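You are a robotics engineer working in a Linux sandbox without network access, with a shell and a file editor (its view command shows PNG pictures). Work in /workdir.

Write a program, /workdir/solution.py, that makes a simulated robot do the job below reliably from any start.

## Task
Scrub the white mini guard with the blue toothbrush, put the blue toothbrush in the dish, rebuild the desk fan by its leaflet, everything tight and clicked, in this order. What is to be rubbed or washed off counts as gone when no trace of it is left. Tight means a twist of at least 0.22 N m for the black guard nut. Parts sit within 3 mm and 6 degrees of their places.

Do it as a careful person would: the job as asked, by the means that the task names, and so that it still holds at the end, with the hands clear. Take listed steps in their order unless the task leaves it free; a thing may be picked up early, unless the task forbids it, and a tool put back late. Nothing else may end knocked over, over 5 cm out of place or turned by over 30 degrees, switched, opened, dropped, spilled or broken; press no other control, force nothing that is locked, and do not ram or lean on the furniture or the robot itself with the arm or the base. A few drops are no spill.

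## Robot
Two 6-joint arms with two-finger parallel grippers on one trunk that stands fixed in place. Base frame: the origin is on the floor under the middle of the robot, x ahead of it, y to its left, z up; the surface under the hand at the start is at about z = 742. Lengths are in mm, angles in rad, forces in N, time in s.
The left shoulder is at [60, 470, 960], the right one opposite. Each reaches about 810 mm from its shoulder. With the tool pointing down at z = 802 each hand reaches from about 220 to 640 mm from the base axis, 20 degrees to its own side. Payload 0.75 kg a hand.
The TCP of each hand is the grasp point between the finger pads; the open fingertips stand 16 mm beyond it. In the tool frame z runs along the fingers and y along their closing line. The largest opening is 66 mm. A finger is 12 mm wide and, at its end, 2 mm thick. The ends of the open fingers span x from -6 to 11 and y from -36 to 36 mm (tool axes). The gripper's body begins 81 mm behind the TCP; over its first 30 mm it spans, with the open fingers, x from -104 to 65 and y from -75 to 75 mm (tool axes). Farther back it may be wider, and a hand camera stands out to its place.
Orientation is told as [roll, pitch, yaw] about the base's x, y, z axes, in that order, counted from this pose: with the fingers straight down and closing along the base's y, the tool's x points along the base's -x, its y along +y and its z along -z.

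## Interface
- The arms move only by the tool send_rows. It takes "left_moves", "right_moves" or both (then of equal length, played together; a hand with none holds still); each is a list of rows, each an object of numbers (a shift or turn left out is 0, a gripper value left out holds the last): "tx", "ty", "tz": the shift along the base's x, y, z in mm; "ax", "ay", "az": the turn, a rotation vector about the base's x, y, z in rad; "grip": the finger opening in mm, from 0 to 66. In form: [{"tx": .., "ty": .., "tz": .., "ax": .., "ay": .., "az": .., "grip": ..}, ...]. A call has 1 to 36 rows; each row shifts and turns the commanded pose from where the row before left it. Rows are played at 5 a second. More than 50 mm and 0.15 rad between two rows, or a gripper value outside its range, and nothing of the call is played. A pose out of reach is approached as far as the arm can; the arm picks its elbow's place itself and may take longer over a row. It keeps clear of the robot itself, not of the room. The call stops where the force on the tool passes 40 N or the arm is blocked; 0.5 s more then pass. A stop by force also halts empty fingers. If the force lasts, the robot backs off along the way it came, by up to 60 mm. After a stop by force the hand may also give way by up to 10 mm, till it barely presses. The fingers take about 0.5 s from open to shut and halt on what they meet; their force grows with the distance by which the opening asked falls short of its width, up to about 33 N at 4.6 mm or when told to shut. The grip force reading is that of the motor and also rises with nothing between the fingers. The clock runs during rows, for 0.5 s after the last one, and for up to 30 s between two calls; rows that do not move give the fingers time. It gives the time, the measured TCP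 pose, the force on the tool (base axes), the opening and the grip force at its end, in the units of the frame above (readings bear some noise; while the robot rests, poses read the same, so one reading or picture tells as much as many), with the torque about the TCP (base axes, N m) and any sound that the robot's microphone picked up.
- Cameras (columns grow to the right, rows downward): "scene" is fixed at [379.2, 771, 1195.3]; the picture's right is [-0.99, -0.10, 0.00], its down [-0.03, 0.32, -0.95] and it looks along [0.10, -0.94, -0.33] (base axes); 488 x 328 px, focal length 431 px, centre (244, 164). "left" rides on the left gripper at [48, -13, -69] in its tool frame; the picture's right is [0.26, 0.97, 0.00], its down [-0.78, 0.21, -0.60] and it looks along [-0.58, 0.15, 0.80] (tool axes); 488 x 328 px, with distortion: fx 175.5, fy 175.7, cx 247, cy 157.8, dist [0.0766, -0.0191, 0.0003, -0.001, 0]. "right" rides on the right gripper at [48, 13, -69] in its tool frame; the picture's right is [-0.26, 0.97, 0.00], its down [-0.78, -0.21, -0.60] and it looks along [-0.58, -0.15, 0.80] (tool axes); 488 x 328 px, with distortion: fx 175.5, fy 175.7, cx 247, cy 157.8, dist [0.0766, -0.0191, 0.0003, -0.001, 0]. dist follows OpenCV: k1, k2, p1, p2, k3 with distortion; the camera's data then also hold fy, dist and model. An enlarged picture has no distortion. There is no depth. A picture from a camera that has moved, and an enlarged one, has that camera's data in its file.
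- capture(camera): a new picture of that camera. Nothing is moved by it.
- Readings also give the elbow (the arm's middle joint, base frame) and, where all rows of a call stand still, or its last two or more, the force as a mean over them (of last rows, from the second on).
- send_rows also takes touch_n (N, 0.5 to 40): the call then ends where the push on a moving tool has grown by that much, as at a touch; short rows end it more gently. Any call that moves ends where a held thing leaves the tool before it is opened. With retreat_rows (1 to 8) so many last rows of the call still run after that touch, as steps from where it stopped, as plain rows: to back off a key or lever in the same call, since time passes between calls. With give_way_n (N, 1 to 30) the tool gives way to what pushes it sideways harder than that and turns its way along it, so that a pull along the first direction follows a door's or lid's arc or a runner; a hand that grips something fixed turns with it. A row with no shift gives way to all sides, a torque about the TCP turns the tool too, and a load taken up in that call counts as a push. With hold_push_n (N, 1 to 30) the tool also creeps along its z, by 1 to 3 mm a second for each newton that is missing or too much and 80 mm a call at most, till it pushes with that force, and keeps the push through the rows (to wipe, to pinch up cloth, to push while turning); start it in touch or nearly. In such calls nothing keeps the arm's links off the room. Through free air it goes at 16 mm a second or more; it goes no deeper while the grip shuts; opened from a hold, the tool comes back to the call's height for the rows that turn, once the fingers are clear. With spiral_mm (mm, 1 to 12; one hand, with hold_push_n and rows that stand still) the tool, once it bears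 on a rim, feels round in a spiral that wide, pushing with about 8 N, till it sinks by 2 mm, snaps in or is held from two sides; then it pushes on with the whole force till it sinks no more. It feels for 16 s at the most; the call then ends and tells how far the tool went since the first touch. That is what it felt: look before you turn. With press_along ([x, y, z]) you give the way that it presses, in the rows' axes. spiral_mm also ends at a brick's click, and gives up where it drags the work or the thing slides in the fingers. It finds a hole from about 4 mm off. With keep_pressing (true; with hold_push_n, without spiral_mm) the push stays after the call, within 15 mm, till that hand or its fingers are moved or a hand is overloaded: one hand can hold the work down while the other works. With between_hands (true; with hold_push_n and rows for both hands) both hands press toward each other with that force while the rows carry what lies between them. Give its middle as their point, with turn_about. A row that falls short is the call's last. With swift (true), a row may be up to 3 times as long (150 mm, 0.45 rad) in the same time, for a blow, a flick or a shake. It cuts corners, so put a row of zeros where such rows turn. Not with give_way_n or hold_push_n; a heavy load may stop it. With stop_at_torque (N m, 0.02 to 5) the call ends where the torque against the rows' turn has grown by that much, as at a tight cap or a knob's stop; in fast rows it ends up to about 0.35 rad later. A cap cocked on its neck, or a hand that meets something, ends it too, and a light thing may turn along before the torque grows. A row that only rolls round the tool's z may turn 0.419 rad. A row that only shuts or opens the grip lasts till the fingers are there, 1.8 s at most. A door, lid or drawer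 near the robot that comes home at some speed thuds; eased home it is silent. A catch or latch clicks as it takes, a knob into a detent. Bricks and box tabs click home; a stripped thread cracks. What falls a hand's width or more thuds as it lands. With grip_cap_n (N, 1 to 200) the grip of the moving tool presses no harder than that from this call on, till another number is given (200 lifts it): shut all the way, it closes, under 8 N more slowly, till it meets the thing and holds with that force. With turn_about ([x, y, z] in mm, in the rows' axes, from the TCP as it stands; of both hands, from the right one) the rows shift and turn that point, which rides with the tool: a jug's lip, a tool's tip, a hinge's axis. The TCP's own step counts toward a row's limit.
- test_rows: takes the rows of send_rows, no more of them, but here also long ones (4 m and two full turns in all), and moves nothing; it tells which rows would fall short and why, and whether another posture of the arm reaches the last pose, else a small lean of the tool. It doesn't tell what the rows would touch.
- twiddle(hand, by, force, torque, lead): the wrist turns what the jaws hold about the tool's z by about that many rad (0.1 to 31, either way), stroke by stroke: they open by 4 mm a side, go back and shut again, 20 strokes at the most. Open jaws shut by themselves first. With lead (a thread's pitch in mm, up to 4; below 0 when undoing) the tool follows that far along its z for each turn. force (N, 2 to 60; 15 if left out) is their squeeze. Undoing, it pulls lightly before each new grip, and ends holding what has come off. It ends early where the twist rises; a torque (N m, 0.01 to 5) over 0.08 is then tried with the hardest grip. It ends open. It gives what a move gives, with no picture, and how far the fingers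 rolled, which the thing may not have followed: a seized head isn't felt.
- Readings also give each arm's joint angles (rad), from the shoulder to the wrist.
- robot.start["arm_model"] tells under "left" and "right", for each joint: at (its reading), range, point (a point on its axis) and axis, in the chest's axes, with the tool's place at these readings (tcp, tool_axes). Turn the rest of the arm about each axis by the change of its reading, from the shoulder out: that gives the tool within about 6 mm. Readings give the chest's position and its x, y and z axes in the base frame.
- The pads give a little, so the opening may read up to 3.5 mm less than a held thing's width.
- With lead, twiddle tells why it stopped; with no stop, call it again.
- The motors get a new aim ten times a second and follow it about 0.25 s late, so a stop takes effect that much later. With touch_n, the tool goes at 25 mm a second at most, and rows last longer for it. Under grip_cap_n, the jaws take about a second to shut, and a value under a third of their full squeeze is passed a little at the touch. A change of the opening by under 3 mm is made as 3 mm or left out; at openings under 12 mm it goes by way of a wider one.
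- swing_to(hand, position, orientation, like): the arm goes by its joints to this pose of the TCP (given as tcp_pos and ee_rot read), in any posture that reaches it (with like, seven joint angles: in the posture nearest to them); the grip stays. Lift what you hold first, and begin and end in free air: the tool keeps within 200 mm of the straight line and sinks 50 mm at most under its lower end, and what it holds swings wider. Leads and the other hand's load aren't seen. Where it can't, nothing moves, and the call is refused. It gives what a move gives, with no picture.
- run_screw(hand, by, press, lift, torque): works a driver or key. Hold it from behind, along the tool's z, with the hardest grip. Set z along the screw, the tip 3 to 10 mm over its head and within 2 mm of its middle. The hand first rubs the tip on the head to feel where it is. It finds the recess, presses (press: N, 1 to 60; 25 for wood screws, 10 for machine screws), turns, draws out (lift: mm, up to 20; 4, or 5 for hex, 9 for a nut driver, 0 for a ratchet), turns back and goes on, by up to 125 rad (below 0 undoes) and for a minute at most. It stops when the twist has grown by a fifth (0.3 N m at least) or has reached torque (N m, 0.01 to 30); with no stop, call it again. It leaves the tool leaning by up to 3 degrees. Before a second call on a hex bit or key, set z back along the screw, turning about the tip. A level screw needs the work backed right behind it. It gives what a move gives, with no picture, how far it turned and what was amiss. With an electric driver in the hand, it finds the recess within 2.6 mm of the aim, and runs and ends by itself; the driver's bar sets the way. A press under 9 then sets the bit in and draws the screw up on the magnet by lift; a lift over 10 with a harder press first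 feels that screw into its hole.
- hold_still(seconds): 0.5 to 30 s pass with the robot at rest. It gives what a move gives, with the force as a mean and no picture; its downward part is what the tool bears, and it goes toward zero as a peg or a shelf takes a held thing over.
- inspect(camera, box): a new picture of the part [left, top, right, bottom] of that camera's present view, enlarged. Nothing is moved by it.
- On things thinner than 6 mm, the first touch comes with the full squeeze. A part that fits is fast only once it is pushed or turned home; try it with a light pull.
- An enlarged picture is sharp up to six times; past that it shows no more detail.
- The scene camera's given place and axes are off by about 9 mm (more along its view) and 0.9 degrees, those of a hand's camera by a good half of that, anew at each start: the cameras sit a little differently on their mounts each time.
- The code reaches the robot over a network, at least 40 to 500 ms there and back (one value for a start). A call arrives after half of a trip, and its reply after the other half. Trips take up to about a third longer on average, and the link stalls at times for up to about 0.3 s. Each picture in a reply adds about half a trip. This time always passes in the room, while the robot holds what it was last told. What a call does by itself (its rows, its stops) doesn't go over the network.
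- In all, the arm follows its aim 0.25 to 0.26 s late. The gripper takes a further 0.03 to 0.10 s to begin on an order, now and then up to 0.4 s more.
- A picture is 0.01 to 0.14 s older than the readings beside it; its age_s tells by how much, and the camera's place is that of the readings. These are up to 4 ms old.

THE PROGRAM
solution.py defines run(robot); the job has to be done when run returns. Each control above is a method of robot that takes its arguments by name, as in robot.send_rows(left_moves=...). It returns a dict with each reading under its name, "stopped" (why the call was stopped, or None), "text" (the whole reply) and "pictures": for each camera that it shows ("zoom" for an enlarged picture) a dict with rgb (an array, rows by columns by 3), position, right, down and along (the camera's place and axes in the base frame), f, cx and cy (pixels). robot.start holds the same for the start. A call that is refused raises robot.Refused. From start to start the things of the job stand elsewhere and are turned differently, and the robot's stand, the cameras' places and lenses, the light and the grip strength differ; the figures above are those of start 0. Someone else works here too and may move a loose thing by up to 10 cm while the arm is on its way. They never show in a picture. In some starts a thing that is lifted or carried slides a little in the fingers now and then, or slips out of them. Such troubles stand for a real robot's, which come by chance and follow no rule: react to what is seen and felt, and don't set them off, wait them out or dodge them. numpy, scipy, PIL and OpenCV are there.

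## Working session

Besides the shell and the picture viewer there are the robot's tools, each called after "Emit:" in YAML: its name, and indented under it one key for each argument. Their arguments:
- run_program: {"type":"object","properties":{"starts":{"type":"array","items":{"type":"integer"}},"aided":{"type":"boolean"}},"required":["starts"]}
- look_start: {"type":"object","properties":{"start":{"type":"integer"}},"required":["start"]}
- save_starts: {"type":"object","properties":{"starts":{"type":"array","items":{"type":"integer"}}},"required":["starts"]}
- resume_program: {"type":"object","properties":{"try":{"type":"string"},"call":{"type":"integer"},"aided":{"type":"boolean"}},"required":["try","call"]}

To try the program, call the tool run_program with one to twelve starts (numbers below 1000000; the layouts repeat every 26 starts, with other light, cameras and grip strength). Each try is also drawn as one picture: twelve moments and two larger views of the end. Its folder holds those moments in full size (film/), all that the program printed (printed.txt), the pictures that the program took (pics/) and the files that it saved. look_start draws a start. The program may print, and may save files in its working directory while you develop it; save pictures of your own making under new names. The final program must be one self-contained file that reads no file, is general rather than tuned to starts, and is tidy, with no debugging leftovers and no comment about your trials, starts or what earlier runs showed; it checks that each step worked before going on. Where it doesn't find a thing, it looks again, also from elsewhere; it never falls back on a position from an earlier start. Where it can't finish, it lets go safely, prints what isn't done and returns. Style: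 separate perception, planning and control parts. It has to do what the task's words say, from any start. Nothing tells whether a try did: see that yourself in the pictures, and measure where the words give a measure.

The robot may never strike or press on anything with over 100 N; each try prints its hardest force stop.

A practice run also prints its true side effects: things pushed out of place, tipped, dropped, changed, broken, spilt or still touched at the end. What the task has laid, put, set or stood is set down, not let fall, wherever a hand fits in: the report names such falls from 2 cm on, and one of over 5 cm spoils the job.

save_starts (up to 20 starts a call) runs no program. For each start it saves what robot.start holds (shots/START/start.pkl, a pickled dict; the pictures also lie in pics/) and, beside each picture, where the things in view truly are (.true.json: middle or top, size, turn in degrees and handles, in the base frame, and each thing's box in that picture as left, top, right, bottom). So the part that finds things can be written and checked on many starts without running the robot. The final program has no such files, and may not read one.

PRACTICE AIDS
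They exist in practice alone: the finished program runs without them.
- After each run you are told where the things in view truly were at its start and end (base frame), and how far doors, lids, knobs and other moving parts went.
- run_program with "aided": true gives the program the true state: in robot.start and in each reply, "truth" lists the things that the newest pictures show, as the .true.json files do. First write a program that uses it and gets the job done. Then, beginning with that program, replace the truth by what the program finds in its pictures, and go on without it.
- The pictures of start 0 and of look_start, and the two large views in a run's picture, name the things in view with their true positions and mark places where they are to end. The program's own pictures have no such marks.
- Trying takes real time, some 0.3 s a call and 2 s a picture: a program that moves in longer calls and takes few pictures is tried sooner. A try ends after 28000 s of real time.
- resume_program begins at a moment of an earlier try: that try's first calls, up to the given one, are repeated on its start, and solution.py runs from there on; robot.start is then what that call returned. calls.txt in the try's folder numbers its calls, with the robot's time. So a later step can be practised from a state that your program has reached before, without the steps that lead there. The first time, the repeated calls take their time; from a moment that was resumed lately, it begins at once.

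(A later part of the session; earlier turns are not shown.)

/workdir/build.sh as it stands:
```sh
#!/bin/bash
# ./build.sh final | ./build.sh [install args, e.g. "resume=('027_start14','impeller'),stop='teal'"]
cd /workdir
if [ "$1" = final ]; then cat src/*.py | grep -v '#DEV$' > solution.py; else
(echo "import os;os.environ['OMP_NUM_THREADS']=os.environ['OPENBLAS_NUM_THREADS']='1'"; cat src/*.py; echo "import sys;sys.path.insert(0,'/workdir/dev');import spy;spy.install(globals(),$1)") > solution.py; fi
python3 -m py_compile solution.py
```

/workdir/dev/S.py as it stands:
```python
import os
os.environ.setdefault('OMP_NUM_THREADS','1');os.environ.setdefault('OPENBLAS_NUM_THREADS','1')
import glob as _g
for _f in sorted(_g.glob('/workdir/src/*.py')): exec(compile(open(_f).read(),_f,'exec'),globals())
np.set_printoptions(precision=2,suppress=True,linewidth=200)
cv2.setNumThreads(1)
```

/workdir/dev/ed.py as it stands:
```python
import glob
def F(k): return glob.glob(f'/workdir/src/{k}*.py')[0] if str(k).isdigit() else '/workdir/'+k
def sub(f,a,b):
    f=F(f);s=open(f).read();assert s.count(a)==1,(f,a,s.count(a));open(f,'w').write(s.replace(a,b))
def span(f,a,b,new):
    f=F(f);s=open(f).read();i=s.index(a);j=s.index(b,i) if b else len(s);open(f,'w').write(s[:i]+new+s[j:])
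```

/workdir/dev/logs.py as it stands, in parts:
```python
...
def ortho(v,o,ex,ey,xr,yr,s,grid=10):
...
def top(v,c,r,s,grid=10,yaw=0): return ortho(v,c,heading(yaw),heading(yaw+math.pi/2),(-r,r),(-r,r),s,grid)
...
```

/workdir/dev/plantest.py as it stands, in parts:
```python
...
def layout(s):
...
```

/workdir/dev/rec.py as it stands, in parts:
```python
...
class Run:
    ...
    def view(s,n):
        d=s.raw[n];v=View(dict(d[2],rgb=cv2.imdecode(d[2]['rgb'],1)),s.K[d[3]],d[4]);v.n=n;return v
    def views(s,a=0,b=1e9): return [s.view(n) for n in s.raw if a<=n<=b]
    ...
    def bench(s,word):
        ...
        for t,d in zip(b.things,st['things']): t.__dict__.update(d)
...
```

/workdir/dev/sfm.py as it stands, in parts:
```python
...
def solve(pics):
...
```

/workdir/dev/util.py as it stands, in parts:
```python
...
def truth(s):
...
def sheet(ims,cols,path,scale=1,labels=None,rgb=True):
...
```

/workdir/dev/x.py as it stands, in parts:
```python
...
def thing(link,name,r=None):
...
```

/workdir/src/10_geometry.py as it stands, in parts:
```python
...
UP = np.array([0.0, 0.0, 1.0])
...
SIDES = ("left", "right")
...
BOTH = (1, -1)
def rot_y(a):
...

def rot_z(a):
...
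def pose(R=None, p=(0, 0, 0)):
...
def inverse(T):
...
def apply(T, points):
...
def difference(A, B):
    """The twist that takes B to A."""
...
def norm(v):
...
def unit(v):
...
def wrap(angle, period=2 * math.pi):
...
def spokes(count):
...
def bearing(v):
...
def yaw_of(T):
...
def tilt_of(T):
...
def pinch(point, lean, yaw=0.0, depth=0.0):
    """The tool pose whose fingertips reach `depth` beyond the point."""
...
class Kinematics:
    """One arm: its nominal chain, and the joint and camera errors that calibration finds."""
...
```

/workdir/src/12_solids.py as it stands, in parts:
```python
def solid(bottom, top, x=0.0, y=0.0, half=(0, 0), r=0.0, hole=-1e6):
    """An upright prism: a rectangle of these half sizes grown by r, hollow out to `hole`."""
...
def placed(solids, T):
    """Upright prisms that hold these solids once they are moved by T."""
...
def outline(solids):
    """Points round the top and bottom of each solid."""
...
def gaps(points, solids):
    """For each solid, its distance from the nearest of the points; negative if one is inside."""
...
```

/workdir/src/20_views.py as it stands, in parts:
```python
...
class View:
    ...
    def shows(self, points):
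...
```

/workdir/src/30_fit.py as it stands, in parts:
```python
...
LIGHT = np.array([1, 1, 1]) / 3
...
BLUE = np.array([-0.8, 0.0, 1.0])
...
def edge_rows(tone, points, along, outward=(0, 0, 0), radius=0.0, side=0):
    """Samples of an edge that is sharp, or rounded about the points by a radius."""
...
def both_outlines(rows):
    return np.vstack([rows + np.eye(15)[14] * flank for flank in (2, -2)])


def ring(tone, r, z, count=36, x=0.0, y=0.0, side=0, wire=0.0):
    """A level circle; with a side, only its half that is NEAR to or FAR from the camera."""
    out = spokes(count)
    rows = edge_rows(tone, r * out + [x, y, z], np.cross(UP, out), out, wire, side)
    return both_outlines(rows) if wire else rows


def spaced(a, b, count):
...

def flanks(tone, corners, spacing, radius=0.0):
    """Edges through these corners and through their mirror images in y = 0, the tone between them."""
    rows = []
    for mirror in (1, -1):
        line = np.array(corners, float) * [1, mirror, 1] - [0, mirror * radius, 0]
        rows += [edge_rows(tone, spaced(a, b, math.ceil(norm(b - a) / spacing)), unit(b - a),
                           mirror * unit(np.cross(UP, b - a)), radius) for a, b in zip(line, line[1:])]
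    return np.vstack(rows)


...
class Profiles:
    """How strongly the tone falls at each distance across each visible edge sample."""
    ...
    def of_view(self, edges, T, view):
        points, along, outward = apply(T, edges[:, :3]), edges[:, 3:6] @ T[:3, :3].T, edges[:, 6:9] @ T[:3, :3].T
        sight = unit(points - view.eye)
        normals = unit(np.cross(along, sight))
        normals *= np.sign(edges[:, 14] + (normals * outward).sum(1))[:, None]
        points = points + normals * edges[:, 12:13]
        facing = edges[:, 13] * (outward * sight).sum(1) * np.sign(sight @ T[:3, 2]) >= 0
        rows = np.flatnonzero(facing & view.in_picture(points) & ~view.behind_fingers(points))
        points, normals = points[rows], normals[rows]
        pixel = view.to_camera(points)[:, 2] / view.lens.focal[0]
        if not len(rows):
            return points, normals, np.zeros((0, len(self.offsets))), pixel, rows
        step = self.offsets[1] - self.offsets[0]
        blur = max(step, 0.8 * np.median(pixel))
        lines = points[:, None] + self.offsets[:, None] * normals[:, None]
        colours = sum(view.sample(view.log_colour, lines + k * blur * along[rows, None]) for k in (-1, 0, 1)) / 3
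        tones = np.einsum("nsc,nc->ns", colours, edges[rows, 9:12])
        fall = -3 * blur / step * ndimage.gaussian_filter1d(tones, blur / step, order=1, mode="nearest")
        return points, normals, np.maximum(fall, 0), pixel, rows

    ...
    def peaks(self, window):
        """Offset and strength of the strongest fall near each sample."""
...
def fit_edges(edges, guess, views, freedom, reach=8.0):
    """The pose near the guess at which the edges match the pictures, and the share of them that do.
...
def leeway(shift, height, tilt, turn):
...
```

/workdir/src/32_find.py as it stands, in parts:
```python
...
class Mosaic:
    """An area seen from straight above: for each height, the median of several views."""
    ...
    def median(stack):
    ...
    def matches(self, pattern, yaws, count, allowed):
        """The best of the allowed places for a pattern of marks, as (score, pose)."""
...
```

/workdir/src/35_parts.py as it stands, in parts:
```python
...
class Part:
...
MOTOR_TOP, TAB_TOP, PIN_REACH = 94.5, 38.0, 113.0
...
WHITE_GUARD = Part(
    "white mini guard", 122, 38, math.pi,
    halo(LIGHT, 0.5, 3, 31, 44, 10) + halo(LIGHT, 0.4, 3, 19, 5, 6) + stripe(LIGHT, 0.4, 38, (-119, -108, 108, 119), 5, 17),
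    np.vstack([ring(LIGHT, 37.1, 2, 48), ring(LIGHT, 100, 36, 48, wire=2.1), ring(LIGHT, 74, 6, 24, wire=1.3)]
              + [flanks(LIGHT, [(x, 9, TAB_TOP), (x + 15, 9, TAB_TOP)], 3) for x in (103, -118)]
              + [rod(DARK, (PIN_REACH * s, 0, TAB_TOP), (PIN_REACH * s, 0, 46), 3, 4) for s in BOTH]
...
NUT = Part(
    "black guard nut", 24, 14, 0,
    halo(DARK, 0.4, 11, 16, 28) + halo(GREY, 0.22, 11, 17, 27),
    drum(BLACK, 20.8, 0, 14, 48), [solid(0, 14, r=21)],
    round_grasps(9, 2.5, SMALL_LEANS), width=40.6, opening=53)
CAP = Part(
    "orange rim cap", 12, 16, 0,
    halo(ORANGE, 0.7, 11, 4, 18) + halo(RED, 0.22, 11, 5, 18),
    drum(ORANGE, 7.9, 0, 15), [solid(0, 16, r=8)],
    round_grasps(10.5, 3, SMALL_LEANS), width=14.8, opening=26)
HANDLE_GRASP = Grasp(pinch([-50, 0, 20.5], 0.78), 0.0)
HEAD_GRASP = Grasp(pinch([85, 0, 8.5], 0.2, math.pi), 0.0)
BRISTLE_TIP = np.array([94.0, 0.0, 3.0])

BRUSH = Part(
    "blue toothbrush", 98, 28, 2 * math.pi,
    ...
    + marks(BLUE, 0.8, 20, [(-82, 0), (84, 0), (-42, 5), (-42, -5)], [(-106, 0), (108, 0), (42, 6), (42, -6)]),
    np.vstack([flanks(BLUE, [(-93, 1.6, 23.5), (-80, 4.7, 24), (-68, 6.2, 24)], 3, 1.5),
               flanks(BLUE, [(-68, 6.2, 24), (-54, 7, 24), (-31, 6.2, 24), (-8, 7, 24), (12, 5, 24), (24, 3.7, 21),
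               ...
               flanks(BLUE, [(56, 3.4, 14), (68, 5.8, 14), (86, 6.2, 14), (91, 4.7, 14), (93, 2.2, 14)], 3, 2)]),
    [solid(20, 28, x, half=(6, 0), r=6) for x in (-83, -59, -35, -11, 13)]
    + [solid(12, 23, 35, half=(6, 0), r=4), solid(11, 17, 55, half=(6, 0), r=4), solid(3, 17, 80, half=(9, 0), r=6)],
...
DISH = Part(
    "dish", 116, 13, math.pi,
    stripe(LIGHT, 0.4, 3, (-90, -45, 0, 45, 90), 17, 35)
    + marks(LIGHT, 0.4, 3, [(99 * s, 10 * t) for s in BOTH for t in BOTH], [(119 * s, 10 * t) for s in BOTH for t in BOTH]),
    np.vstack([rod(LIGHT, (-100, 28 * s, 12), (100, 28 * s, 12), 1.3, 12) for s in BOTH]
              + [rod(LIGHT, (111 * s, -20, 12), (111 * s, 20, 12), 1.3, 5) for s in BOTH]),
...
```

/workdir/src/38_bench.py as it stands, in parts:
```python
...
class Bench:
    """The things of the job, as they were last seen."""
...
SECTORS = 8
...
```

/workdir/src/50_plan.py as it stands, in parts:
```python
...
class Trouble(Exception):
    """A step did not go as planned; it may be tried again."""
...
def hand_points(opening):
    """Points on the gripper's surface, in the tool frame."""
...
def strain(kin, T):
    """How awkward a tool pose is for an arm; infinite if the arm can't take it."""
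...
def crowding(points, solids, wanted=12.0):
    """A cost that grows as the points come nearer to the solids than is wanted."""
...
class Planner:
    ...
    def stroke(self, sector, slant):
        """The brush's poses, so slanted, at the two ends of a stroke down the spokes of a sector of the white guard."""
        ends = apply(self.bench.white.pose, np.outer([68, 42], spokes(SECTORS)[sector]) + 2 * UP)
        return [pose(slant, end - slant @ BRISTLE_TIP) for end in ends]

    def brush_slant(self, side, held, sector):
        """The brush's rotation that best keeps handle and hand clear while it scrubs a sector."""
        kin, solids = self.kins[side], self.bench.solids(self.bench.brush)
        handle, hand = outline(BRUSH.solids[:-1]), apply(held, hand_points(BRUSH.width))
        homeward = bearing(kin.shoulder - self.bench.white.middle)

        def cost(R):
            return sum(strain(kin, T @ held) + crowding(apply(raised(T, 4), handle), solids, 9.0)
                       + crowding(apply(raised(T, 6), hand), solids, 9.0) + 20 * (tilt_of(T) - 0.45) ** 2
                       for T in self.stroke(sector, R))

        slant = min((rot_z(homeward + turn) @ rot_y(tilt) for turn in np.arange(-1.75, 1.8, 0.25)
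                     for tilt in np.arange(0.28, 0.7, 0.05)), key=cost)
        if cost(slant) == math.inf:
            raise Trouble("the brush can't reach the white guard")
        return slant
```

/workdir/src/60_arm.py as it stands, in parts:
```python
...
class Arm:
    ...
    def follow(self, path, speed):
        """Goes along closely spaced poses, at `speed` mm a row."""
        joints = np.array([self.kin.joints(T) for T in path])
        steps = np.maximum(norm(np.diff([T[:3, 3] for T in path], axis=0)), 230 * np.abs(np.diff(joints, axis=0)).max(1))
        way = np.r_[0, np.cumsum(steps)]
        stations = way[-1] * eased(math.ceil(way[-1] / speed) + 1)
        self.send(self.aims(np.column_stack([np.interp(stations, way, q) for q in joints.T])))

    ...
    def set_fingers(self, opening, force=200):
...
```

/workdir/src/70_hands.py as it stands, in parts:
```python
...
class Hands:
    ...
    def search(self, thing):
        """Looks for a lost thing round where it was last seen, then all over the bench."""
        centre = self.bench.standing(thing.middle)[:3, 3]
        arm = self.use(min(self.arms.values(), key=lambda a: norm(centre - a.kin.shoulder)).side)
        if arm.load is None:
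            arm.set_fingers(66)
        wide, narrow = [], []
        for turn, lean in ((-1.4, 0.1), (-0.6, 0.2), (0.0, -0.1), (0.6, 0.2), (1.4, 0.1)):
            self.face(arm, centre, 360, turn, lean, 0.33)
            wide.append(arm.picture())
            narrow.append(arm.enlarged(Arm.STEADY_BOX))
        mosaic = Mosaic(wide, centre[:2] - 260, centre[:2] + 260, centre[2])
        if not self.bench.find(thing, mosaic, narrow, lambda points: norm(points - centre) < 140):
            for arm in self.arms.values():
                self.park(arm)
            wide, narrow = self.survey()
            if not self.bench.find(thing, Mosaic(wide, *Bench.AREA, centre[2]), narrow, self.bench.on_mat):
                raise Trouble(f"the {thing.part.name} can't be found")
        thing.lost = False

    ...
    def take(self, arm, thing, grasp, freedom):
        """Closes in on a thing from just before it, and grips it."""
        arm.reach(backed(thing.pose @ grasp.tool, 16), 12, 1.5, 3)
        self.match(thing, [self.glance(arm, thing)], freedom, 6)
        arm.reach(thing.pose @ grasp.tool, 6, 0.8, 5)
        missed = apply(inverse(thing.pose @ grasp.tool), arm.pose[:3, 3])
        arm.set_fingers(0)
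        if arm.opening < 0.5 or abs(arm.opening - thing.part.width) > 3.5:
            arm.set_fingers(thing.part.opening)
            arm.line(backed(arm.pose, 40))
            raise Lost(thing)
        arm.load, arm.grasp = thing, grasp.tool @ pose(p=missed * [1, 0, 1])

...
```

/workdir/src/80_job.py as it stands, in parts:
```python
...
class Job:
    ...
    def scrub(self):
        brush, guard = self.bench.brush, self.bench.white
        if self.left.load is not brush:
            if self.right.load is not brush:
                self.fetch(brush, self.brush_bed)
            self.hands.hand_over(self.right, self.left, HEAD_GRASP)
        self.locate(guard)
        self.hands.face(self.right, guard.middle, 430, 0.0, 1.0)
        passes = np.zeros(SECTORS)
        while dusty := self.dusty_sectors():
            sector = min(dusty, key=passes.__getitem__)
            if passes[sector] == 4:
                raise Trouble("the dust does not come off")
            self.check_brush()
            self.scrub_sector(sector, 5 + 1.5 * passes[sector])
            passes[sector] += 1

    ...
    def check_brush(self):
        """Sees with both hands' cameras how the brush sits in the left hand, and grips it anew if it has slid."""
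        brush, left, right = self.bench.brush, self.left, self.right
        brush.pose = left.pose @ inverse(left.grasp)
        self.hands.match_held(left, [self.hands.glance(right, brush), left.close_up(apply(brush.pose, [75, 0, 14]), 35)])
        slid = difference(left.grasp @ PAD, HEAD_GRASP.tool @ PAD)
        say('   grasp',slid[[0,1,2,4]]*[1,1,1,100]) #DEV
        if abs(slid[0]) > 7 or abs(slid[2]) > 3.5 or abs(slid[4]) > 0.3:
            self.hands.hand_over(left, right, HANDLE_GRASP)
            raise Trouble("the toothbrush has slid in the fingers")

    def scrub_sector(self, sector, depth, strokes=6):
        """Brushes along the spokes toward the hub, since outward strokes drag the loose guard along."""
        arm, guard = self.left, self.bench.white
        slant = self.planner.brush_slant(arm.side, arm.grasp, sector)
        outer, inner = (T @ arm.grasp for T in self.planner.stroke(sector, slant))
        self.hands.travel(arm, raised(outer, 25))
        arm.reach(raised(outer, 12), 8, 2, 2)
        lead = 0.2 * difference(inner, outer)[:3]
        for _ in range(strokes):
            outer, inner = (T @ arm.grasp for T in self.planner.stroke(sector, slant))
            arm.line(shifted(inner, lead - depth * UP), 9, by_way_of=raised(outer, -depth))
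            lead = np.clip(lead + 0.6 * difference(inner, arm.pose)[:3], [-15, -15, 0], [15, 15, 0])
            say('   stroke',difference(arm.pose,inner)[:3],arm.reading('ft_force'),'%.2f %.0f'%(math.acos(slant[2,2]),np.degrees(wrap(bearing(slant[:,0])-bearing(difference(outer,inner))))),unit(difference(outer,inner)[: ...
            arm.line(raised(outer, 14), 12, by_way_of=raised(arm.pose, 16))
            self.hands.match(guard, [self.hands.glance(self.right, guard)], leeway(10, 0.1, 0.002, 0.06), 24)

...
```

```bash
cd /workdir/dev && sed -n 7,15p ../runs/035_start14/trace.txt | cut -c1-120; W=400 C=3 python3 rec.py 035_start14 $(grep -m1 "blue hand_over" ../runs/035_start14/trace.txt | cut -d' ' -f1) $(grep "blue take" ../runs/035_start14/trace.txt | sed -n 2p | cut -d' ' -f1) 268
```

```text
235 295 hand_over
246 317   fit blue hand_over 0.89 at [387.5  -9.2 897.2] d -2.1 1.9 0.8 /1 -8 14
253 324   fit blue take 0.96 at [388.  -10.3 897.7] d 0.5 -1.1 0.6 /-1 -0 1
255 327   settle 1 -0.3 0.2 -0.4 /1 -0 4
256 329   took 10.9
256 329   relax release [403.5 -68.5 934.1] [1.5, 0.2, -2.1] -0.04
265 346   fit white dusty_sectors 0.98 at [374.2  60.4 743.2] d 0.4 0.2 -1.7 /7 -4 2
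266 346   dust [13. 15. 15. 16. 14. 15. 13. 14.]
268 346   fit blue check_brush 0.73 at [423.1  -4.7 889.1] d -1.3 0.8 2.7 /13 0 -15
```

View /workdir/v/a.png

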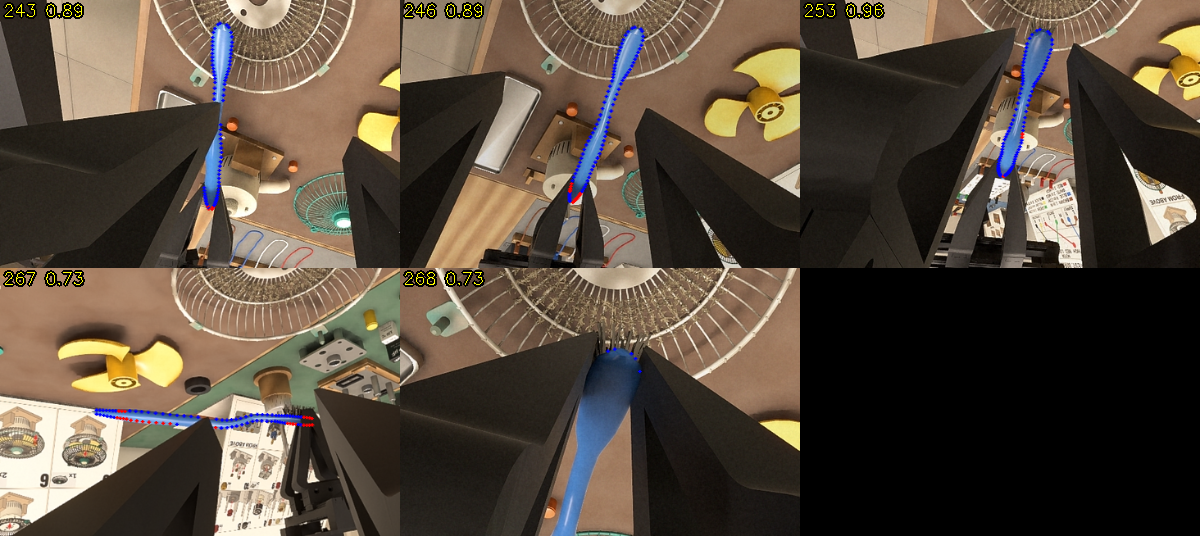

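```bash
cd /workdir/dev && python3 -c "
from rec import *
R=Run('035_start14');f=[f for f in R.fits if f[1]==268][0];T=f[3];v=R.view(267)
a=ortho(v,T[:3,3],T[:3,0],T[:3,2],(-105,105),(-8,42),5.5,5);print(apply(inverse(T),v.eye))
f=[f for f in R.fits if f[1]==246][0];T=f[7];v=R.view(246);print(apply(inverse(T),v.eye))
b=ortho(v,apply(T,[0,0,14]),T[:3,0],T[:3,1],(-105,105),(-12,12),5.5,5)
R=Run('031_start1');f=[f for f in R.fits if f[1]==125 and 'blue' in f[2]][0];T=f[3];v=R.view(125);print(apply(inverse(T),v.eye))
F=[f for f in R.fits if f[9]=='measure'][-1];T=F[7];ims=[]
for n in F[4]:
    v=R.view(n);print(apply(inverse(T),v.eye));ims.append(ortho(v,apply(T,[0,0,23]),T[:3,0],T[:3,1],(-105,105),(-12,12),5.5,5))
cv2.imwrite('../v/a.png',np.vstack([a,b]+ims)[:,:,::-1])
"
```

```text
[ -4.  326.5 141.5]
[165.5  45.5 193.4]
[-354.7  103.9  156. ]
[ 20.3 116.4 218.6]
[-85.6   3.3 234.7]
```

View /workdir/v/a.png

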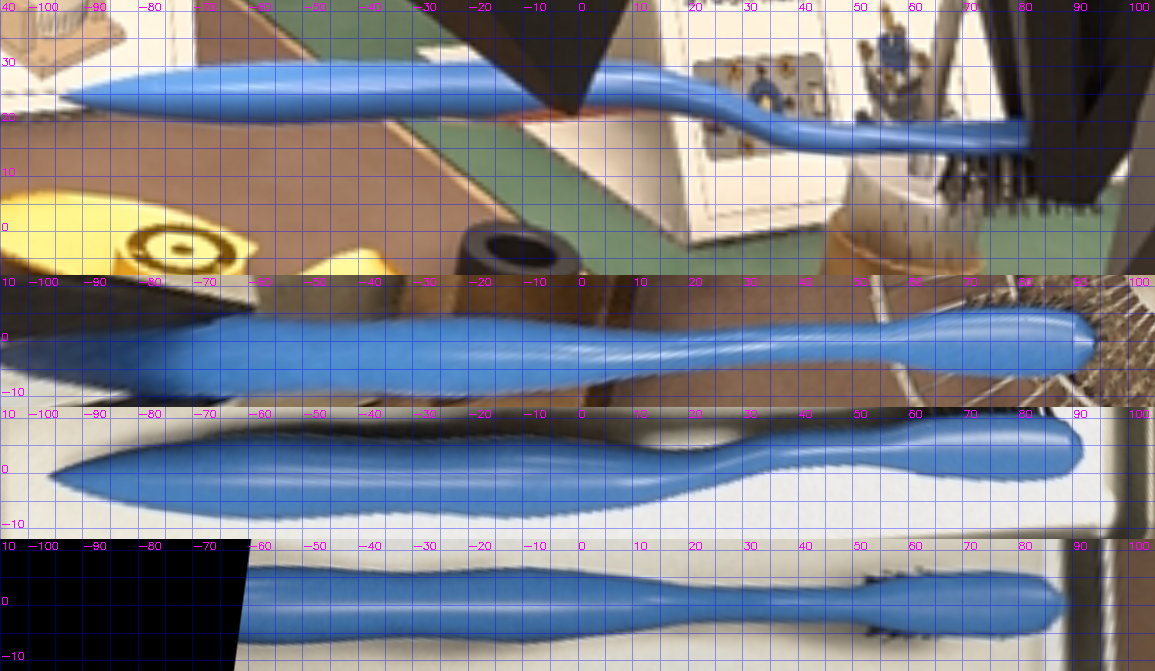

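```bash
cd /workdir/dev && python3 - <<'EOF'
from ed import *
sub(30,"for flank in (2, -2)])","for flank in (100, -100)])")
sub(30,'''def flanks(tone, corners, spacing, radius=0.0):
    """Edges through these corners and through their mirror images in y = 0, the tone between them."""
    rows = []
    for mirror in (1, -1):
        line = np.array(corners, float) * [1, mirror, 1] - [0, mirror * radius, 0]
        rows += [edge_rows(tone, spaced(a, b, math.ceil(norm(b - a) / spacing)), unit(b - a),
                           mirror * unit(np.cross(UP, b - a)), radius) for a, b in zip(line, line[1:])]
    return np.vstack(rows)
''','''def flanks(tone, xs, half_width, z):
    """The two sides of a strip that lies along x."""
    return np.vstack([edge_rows(tone, spaced(*[(x, s * half_width, z) for x in xs], 5), (1, 0, 0), (0, s, 0)) for s in BOTH])


def spine(tone, sections, spacing):
    """The outline of a long body, from its oval sections (x, z, half width, half height)."""
    rows = []
    for a, b in itertools.pairwise(np.array(sections)):
        x, z, wide, high = spaced(a, b, max(2, round((b[0] - a[0]) / spacing))).T
        along = unit([b[0] - a[0], 0, b[1] - a[1]])
        rows.append(edge_rows(tone, np.column_stack([x, 0 * x, z]), along, np.outer(np.sqrt(wide ** 2 - high ** 2), [0, 1, 0]), high))
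    return both_outlines(np.vstack(rows))
''')
sub(30,"rows = edge_rows(tone, r * out + [x, y, z], np.cross(UP, out), out, wire, side)","rows = edge_rows(tone, r * out + [x, y, z], np.cross(UP, out), 0 * out if wire else out, wire, side)")
sub(30,'''        normals *= np.sign(edges[:, 14] + (normals * outward).sum(1))[:, None]
        points = points + normals * edges[:, 12:13]
''','''        bulge = (normals * outward).sum(1)
        normals *= np.sign(edges[:, 14] + bulge)[:, None]
        points = points + normals * (np.hypot(edges[:, 12], bulge) * (edges[:, 12] > 0))[:, None]
''')
sub(35,"flanks(LIGHT, [(x, 9, TAB_TOP), (x + 15, 9, TAB_TOP)], 3)","flanks(LIGHT, (x, x + 15), 9, TAB_TOP)")
span(35,"    np.vstack([flanks(BLUE","    [solid(20, 28, x",'''    np.vstack([spine(BLUE, BRUSH_SECTIONS, 5), ring(BLUE, 5.5, 14, 16, 88.5)[[-3, -2, -1, 0, 1, 2]],
               ring(BLUE, 1.0, 23.2, 8, -93.3)[3:5]]),
''')
sub(35,"BRUSH = Part(",'''BRUSH_SECTIONS = [(-92, 23.2, 1.3, 1.0), (-82, 23.3, 4.2, 3.1), (-70, 23.5, 6.0, 4.4), (-55, 23.6, 7.0, 4.8), (-31, 23.8, 6.2, 4.6),
                  (-9, 24.0, 7.0, 4.1), (10, 24.0, 4.7, 3.7), (21, 22.2, 3.4, 3.0), (32, 16.5, 3.1, 2.6), (40, 14.4, 3.1, 2.6),
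                  (56, 14.0, 3.2, 2.4), (68, 14.0, 5.6, 2.0), (87, 14.0, 5.9, 1.9)]

BRUSH = Part(''')
EOF
cat > an22.py <<'EOF'
from rec import *
sets=[]
for run in ('027_start1','027_start14','031_start1','032_start1','035_start14'):
    R=Run(run);seen={}
    for f in R.fits:
        if 'blue' in f[2] and f[8]>.7 and f[9] in('hand_over','check_brush','measure','take_stock','pick') and seen.get(f[9],0)<2:
            seen[f[9]]=seen.get(f[9],0)+1+(f[9] in('take_stock','check_brush'));sets.append([run[:3]+f[9],f[7],[R.view(n) for n in f[4]],f[8]])
sec=np.array(BRUSH_SECTIONS);ends=BRUSH.edges[-8:].copy()
for it in range(3):
    E=np.vstack([spine(BLUE,sec,5),ends]);A=[];y=[];eo=[[],[]]
    for s in sets:
        f=fit_edges(E,s[1],s[2],leeway(3,3,.03,.03),5)
        if it in(0,2): print(s[0][:9],'%.2f>%.2f'%(s[3],f.share),(apply(inverse(s[1])@f.pose,[82,0,14])-[82,0,14]).round(1),end=' ; ') if it==2 else 0
        for v in s[2]:
            p=Profiles(E,f.pose,[v],3)
            if len(p.rows)<10: continue
            o,st=p.peaks(1+p.pixel);n=p.normals@f.pose[:3,:3]
            for r,oo,ss,nn,px in zip(p.rows,o,st,n,p.pixel):
                if ss<.15 or abs(oo)>2: continue
                if r>=len(E)-8: eo[int(r>=len(E)-2)].append(oo);continue
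                w=np.array([np.interp(E[r,0],sec[:,0],e) for e in np.eye(len(sec))]);a,b=w@sec[:,2],w@sec[:,3];h=math.sqrt((a*nn[1])**2+b*b*(1-nn[1]**2));k=1/(.3+px)
                A.append(k*np.r_[w*nn[2],w*a*nn[1]**2/h,w*b*(1-nn[1]**2)/h]);y.append(k*oo)
    A=np.array(A);d=np.linalg.solve(A.T@A+4*np.eye(A.shape[1]),A.T@y).reshape(3,-1).T;sec[:,1:]+=d;sec[:,3]=np.minimum(sec[:,3],sec[:,2])
    print('\nrms',np.std(y),[np.median(e) for e in eo])
print([tuple(r) for r in sec.round(1).tolist()])
EOF
python3 an22.py
```

```text
rms 0.4578645520018087 [np.float64(0.09570715516125321), np.float64(0.13450995082098244)]

rms 0.3901658712649535 [np.float64(0.10135362239431851), np.float64(0.042718424354079354)]
027take_s 0.74>0.78 [ 1.6  0.1 -0.4] ; 027pick 0.89>0.86 [0.3 0.3 1.2] ; 027hand_o 0.84>0.91 [ 0.6  0.2 -0.1] ; 027take_s 0.81>0.78 [ 1.4  0.4 -0.3] ; 027pick 0.86>0.84 [0.2 0.3 1.3] ; 027hand_o 0.83>0.86 [ 0.7 -0.1  0.4] ; 027hand_o 0.90>0.94 [0.1 0.4 0.9] ; 027measur 0.97>0.96 [0.5 0.4 1.4] ; 031pick 0.87>0.86 [0.2 0.1 1.2] ; 031hand_o 0.86>0.95 [ 0.6  0.2 -0.1] ; 031hand_o 0.94>0.99 [ 0.5 -0.1  0.6] ; 031measur 0.96>0.98 [0.4 0.1 0.6] ; 032pick 0.87>0.85 [0.3 0.2 1.2] ; 032hand_o 0.86>0.88 [ 0.5  0.3 -0.1] ; 032hand_o 0.90>0.93 [0.5 0.1 0.9] ; 032check_ 0.70>0.87 [1.5 0.5 0.6] ; 032measur 0.97>0.99 [0.3 0.2 0.8] ; 035pick 0.88>0.84 [0.2 0.5 1.4] ; 035hand_o 0.89>0.95 [ 0.7 -0.   0.4] ; 035check_ 0.73>0.96 [0.6 0.1 0.3] ; 035hand_o 0.85>0.86 [ 0.2 -0.1  0.9] ; 
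rms 0.3951643772659698 [np.float64(0.1049028359271872), np.float64(0.05153882287770322)]
[(-92.0, 23.5, 1.9, 1.7), (-82.0, 23.6, 4.4, 3.1), (-70.0, 23.8, 6.0, 4.4), (-55.0, 23.9, 7.2, 4.8), (-31.0, 23.7, 5.9, 4.4), (-9.0, 23.9, 6.9, 3.8), (10.0, 23.6, 5.0, 3.6), (21.0, 21.5, 3.5, 3.2), (32.0, 17.1, 3.4, 2.9), (40.0, 14.3, 3.5, 2.9), (56.0, 13.6, 3.9, 2.5), (68.0, 13.2, 6.4, 2.5), (87.0, 13.0, 6.6, 2.9)]
```

```bash
cd /workdir/dev && python3 - <<'EOF'
from ed import *
span(35,"BRUSH_SECTIONS =","\nBRUSH = Part(",'''BRUSH_SECTIONS = [(-92, 23.5, 1.9, 1.6), (-82, 23.6, 4.4, 3.1), (-70, 23.8, 6.0, 4.4), (-55, 23.9, 7.1, 4.8),
                  (-31, 23.8, 5.9, 4.4), (-9, 24.0, 6.9, 3.8), (10, 23.7, 5.0, 3.6), (21, 21.7, 3.5, 3.2),
                  (32, 17.3, 3.4, 2.9), (40, 14.5, 3.5, 2.9), (56, 13.8, 3.9, 2.5), (68, 13.5, 6.4, 2.5), (87, 13.3, 6.5, 2.7)]
''')
sub(35,"pinch([85, 0, 8.5], 0.2, math.pi)","pinch([83, 0, 9.7], 0.2, math.pi)")
sub(80,"abs(slid[2]) > 3.5","abs(slid[2]) > 4.5")
sub(70,'''        missed = apply(inverse(thing.pose @ grasp.tool), arm.pose[:3, 3])
        arm.set_fingers(0)
''','''        arm.set_fingers(0)
        missed = apply(inverse(thing.pose @ grasp.tool), arm.pose[:3, 3])
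''')
EOF
cd ..; ./build.sh "resume=('027_start14','scrub'),exp='e1.py'"
```

```text
(no output)
```

Emit:
resume_program:
  try: "027_start14"
  call: 218
  aided: true

```text
start 14: the program ran to its end; ended at 534 s after 164 calls; force stops 1, the hardest at 40 N; side effects: sf rear is still touched; sf brush is still touched; picture: runs/036_start14/film.png
truly, at the start (base frame, mm): blue toothbrush middle [474.0, -308.0, 759.0], turned -179.0 degrees; white mini guard middle [372.0, 59.0, 769.0], turned -15.0 degrees; dish top [325.0, -221.0, 746.0], turned -90.0 degrees; teal front guard middle [675.0, -211.0, 765.0], turned -180.0 degrees; black guard nut middle [643.0, 171.0, 749.0], turned -83.0 degrees; yellow impeller middle [624.0, 33.0, 762.0], turned 115.0 degrees; orange rim cap middle [529.0, -155.0, 750.0], turned 61.0 degrees; orange rim cap middle [405.0, -120.0, 750.0], turned -88.0 degrees; dish middle [325.0, -221.0, 748.0], turned -90.0 degrees; yellow shaft cap middle [368.0, 251.0, 753.0], turned 90.0 degrees; brass thumb nut middle [315.0, 250.0, 749.0], turned 90.0 degrees; brush rest middle [445.0, -308.0, 752.0], turned -89.0 degrees; white thermal fuse middle [368.0, 306.0, 754.0], turned -90.0 degrees; front motor shield middle [450.0, 281.0, 756.0], turned -90.0 degrees; brass thumb nut middle [315.0, 302.0, 749.0], turned 90.0 degrees; rotor middle [565.0, 271.0, 820.0], turned 90.0 degrees
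truly, at the end (base frame, mm): blue toothbrush middle [432.0, 42.0, 771.0], turned -48.0 degrees; white mini guard middle [386.0, 82.0, 769.0], turned -20.0 degrees; dish top [325.0, -221.0, 746.0], turned -90.0 degrees; teal front guard middle [675.0, -211.0, 765.0], turned -180.0 degrees; black guard nut middle [643.0, 171.0, 749.0], turned -83.0 degrees; yellow impeller middle [624.0, 33.0, 762.0], turned 115.0 degrees; orange rim cap middle [529.0, -155.0, 750.0], turned 61.0 degrees; orange rim cap middle [405.0, -120.0, 750.0], turned -88.0 degrees; yellow shaft cap middle [368.0, 251.0, 753.0], turned 90.0 degrees; brass thumb nut middle [315.0, 250.0, 749.0], turned 90.0 degrees; front motor shield middle [450.0, 281.0, 756.0], turned -90.0 degrees; white thermal fuse middle [368.0, 306.0, 754.0], turned -90.0 degrees; brass thumb nut middle [315.0, 302.0, 749.0], turned 90.0 degrees; drilled block middle [565.0, 271.0, 764.0], turned 90.0 degrees; rotor middle [565.0, 271.0, 820.0], turned 90.0 degrees; brown lead middle [493.0, -486.0, 751.0]
CRASH
```

```bash
cd /workdir && cut -c1-190 runs/036_start14/trace.txt | tail -n +16 | head -24
```

```text
266 344    grasp [-1.2  0.1 -2.2  1.1]
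292 391 45 0 in 0/24 y0 F10 z1.5>2.1 | out 0/19 y0 F1 z2.4>1.6 | in 2/24 y-1 F10 z1.8>2.3 | out 3/17 y-1 F3 z2.5>1.9 tilt 26/26
318 427 45 11 in 0/25 y0 F11 z1.7>2.5 | out 3/19 y-1 F2 z2.3>1.8 | in 1/26 y0 F11 z1.7>2.2 | out 2/19 y-1 F3 z2.1>1.6 tilt 25/26
345 460 180 0 in 0/20 y0 F1 z1.0>2.1 | out 4/26 y-1 F6 z1.7>1.0 | in 0/21 y0 F1 z0.8>1.9 | out 4/25 y-1 F5 z1.4>1.1 tilt 40/41
371 491 180 11 in 0/20 y0 F1 z1.2>2.0 | out 5/25 y-3 F7 z1.5>1.0 | in 0/21 y0 F1 z1.1>1.9 | out 6/25 y-3 F6 z1.8>0.9 tilt 40/41
382 533 ** send_rows stopped in row 29 (left hand): the force on the tool passed its limit at 40 N (the readings are from after the stop); the commanded pose is now the measured one None
382 533 CRASH Traceback (most recent call last):
  File "solution.py", line 1294, in line
    self.follow(path[:1] + [within_reach(self.kin, P, 3) for P in path[1:]], speed)
    ~~~~~~~~~~~^^^^^^^^^^^^^^^^^^^^^^^^^^^^^^^^^^^^^^^^^^^^^^^^^^^^^^^^^^^^^^^^^^^^
  File "solution.py", line 1288, in follow
    self.send(self.aims(np.column_stack([np.interp(stations, way, q) for q in joints.T])))
    ~~~~~~~~~^^^^^^^^^^^^^^^^^^^^^^^^^^^^^^^^^^^^^^^^^^^^^^^^^^^^^^^^^^^^^^^^^^^^^^^^^^^^^
  File "solution.py", line 1280, in send
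    raise Trouble(f"the {self.side} hand was stopped: {stopped}")
<run_path>.Trouble: the left hand was stopped: stopped in row 29 (left hand): the force on the tool passed its limit at 40 N (the readings are from after the stop); the commanded pose is now
```

```bash
cd /workdir/dev && python3 - <<'EOF'
from ed import *
span(50,"    def brush_slant",None,'''    def brush_slant(self, side, held, sector, least_tilt):
        """The brush's rotation at which only its bristles touch a sector, and as nearly lengthwise as can be."""
        kin, guard = self.kins[side], self.bench.white
        solids = np.vstack([self.bench.solids(self.bench.brush, guard), placed(WHITE_GUARD.solids[2:], guard.pose)])
        handle, hand = outline(BRUSH.solids[:-1]), apply(held, hand_points(BRUSH.width))
        homeward, across = bearing(kin.shoulder - guard.middle), np.cross(UP, guard.pose[:3, :3] @ spokes(SECTORS)[sector])

        def cost(R):
            return sum(strain(kin, T @ held) + 2 * crowding(apply(T, handle), solids, 16.0)
                       + 2 * crowding(apply(T, hand), solids, 7.0) + 4 * (R[:, 0] @ across) ** 2
                       + 10 * (tilt_of(T) - 0.55) ** 2 for T in self.stroke(sector, R))

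        slant = min((rot_z(homeward + turn) @ rot_y(tilt) for turn in np.arange(-1.8, 1.9, 0.2)
                     for tilt in np.arange(least_tilt, 0.85, 0.06)), key=cost)
        if cost(slant) == math.inf:
            raise Trouble("the brush can't reach the white guard")
        return slant


''')
sub(50,"np.outer([68, 42], spokes(SECTORS)[sector]) + 2 * UP","np.outer([62, 41], spokes(SECTORS)[sector]) + 3.5 * UP")
sub(60,'''        steps = np.maximum(norm(''','''        if np.abs(np.diff(joints, axis=0)).max() > 1.2:
            raise Trouble(f"the {self.side} wrist would have to flip")
        steps = np.maximum(norm(''')
EOF
cat > an23.py <<'EOF'
from plantest import *
K={h:Kinematics(h) for h in SIDES};held=HEAD_GRASP.tool
for s in (0,1,3,7,8,10,14,17):
    b=layout(s);P=Planner(b,K);out=[];t0=time.time();so=np.vstack([b.solids(b.brush,b.white),placed(WHITE_GUARD.solids[2:],b.white.pose)])
    for k in range(8):
        R=P.brush_slant('left',held,k,.4);Ts=P.stroke(k,R)
        out.append('%.2f %4.0f h%.0f f%.0f'%(tilt_of(Ts[0]),np.degrees(wrap(yaw_of(Ts[0])-bearing(difference(*Ts)))),min(gaps(apply(T,outline(BRUSH.solids[:-1])),so).min() for T in Ts),min(gaps(apply(T@held,hand_points(11)),so).min() for T in Ts)))
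    print(s,'|'.join(out),'%.1f'%(time.time()-t0))
from rec import Run
R=Run('027_start1');V=R.views(142,175);b=R.bench('scrub');wide=[v for v in V if v.lens.dist is not None][:5];c=b.white.pose[:3,3]
print([(v.n,v.eye.round()) for v in wide])
m=Mosaic(wide,c[:2]-260,c[:2]+260,c[2]);print([(round(s,2),T[:3,3]) for s,T in m.matches(WHITE_GUARD.pattern,np.arange(0,3.14,.05),3,lambda p:norm(p-c)<140)])
EOF
python3 an23.py
```

```text
0 0.40   16 h37 f5|0.40    5 h38 f5|0.40  -17 h36 f5|0.40    7 h34 f5|0.40   -4 h38 f5|0.40  -26 h34 f5|0.52  -82 h13 f4|0.40   72 h15 f5 0.7
1 0.40   11 h37 f5|0.40    1 h38 f5|0.40  -10 h37 f5|0.40   14 h29 f5|0.40    3 h38 f5|0.40   -7 h37 f5|0.40  -64 h19 f5|0.40   68 h17 f5 0.7
3 0.40   -6 h35 f5|0.40   29 h33 f5|0.40   -4 h38 f5|0.40   -3 h38 f5|0.40  -37 h31 f4|0.40   72 h13 f5|0.40   27 h34 f5|0.40    5 h37 f5 0.7
7 0.40   66 h18 f5|0.40   -2 h38 f5|0.40   -1 h38 f5|0.40   -1 h38 f5|0.40    0 h38 f5|0.40  -68 h17 f5|0.76  179 h5 f4|0.76  179 h5 f5 0.7
8 0.40  -25 h32 f5|0.40   -1 h38 f5|0.40   -0 h38 f5|0.40  -22 h35 f5|0.46  -79 h13 f5|0.40   42 h29 f4|0.40   -3 h38 f5|0.40   -3 h38 f5 0.8
10 0.40   25 h35 f5|0.40    3 h38 f5|0.40  -19 h36 f5|0.40    4 h37 f5|0.40    5 h38 f5|0.40  -63 h19 f4|0.52  -96 h8 f4|0.46   81 h12 f5 0.7
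14 0.40   -5 h37 f5|0.40   19 h36 f5|0.40   -3 h38 f5|0.40  -14 h37 f5|0.40  -70 h16 f5|0.52   84 h12 f4|0.40   28 h34 f5|0.40    6 h35 f5 0.7
17 0.40   -1 h38 f5|0.40  -11 h37 f5|0.40  -68 h17 f5|0.40   76 h13 f5|0.40    8 h37 f5|0.40   -3 h38 f5|0.40  -14 h37 f5|0.40   10 h30 f5 0.7
[(144, array([ 481.,  297., 1073.])), (148, array([ 359.,  333., 1054.])), (152, array([ 350.,  205., 1095.])), (156, array([ 240.,  170., 1054.])), (160, array([ 312.,   61., 1072.]))]
[(-1.0, array([157.3, -95.3, 742.5])), (-1.0, array([157.3, -95.3, 742.5])), (-1.0, array([157.3, -95.3, 742.5]))]
```

```bash
cd /workdir/dev && python3 - <<'EOF'
from ed import *
sub(70,"lambda points: norm(points - centre) < 140","lambda points: norm((points - centre)[..., :2]) < 140")
sub(80,"self.scrub_sector(sector, 5 + 1.5 * passes[sector])","self.scrub_sector(sector, 0.4 + 0.12 * passes[sector])")
sub(80,"def scrub_sector(self, sector, depth, strokes=6):","def scrub_sector(self, sector, least_tilt, depth=7.0, strokes=8):")
sub(80,"brush_slant(arm.side, arm.grasp, sector)","brush_slant(arm.side, arm.grasp, sector, least_tilt)")
EOF
cat > an24.py <<'EOF'
from rec import *
R=Run('027_start14');V=R.views(0,72);wide=[v for v in V if v.lens.dist is not None];nar=[v for v in V if v.lens.dist is None];b=R.bench('scrub')
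m=Mosaic(wide,*Bench.AREA,742.)
for p in (CAP,NUT,DISH): print(p.name,[(round(s,2),*T[:2,3].round().tolist()) for s,T in m.matches(p.pattern,np.arange(0,p.period or .01,.05),5,b.on_mat)])
c=np.array([531.8,-152.5,745]);ims=[]
for v in wide:
    if v.shows(c[None,None])[0,0] and unit(v.eye-c)[2]>.5: ims.append(top(v,c+8*UP,30,2,0))
sheet(ims,10,'../v/a.png')
EOF
python3 an24.py
```

```text
orange rim cap [(0.68, 408.0, -118.0), (0.52, 618.0, 40.0), (0.51, 530.0, -152.0), (0.47, 372.0, 60.0), (0.45, 675.0, -295.0)]
black guard nut [(0.74, 645.0, 175.0), (0.53, 648.0, 0.0), (0.45, 585.0, 22.0), (0.4, 665.0, -15.0), (0.39, 682.0, -212.0)]
dish [(0.95, 330.0, -222.0), (0.64, 332.0, -258.0), (0.61, 668.0, 50.0), (0.6, 330.0, -170.0), (0.59, 312.0, 102.0)]
```

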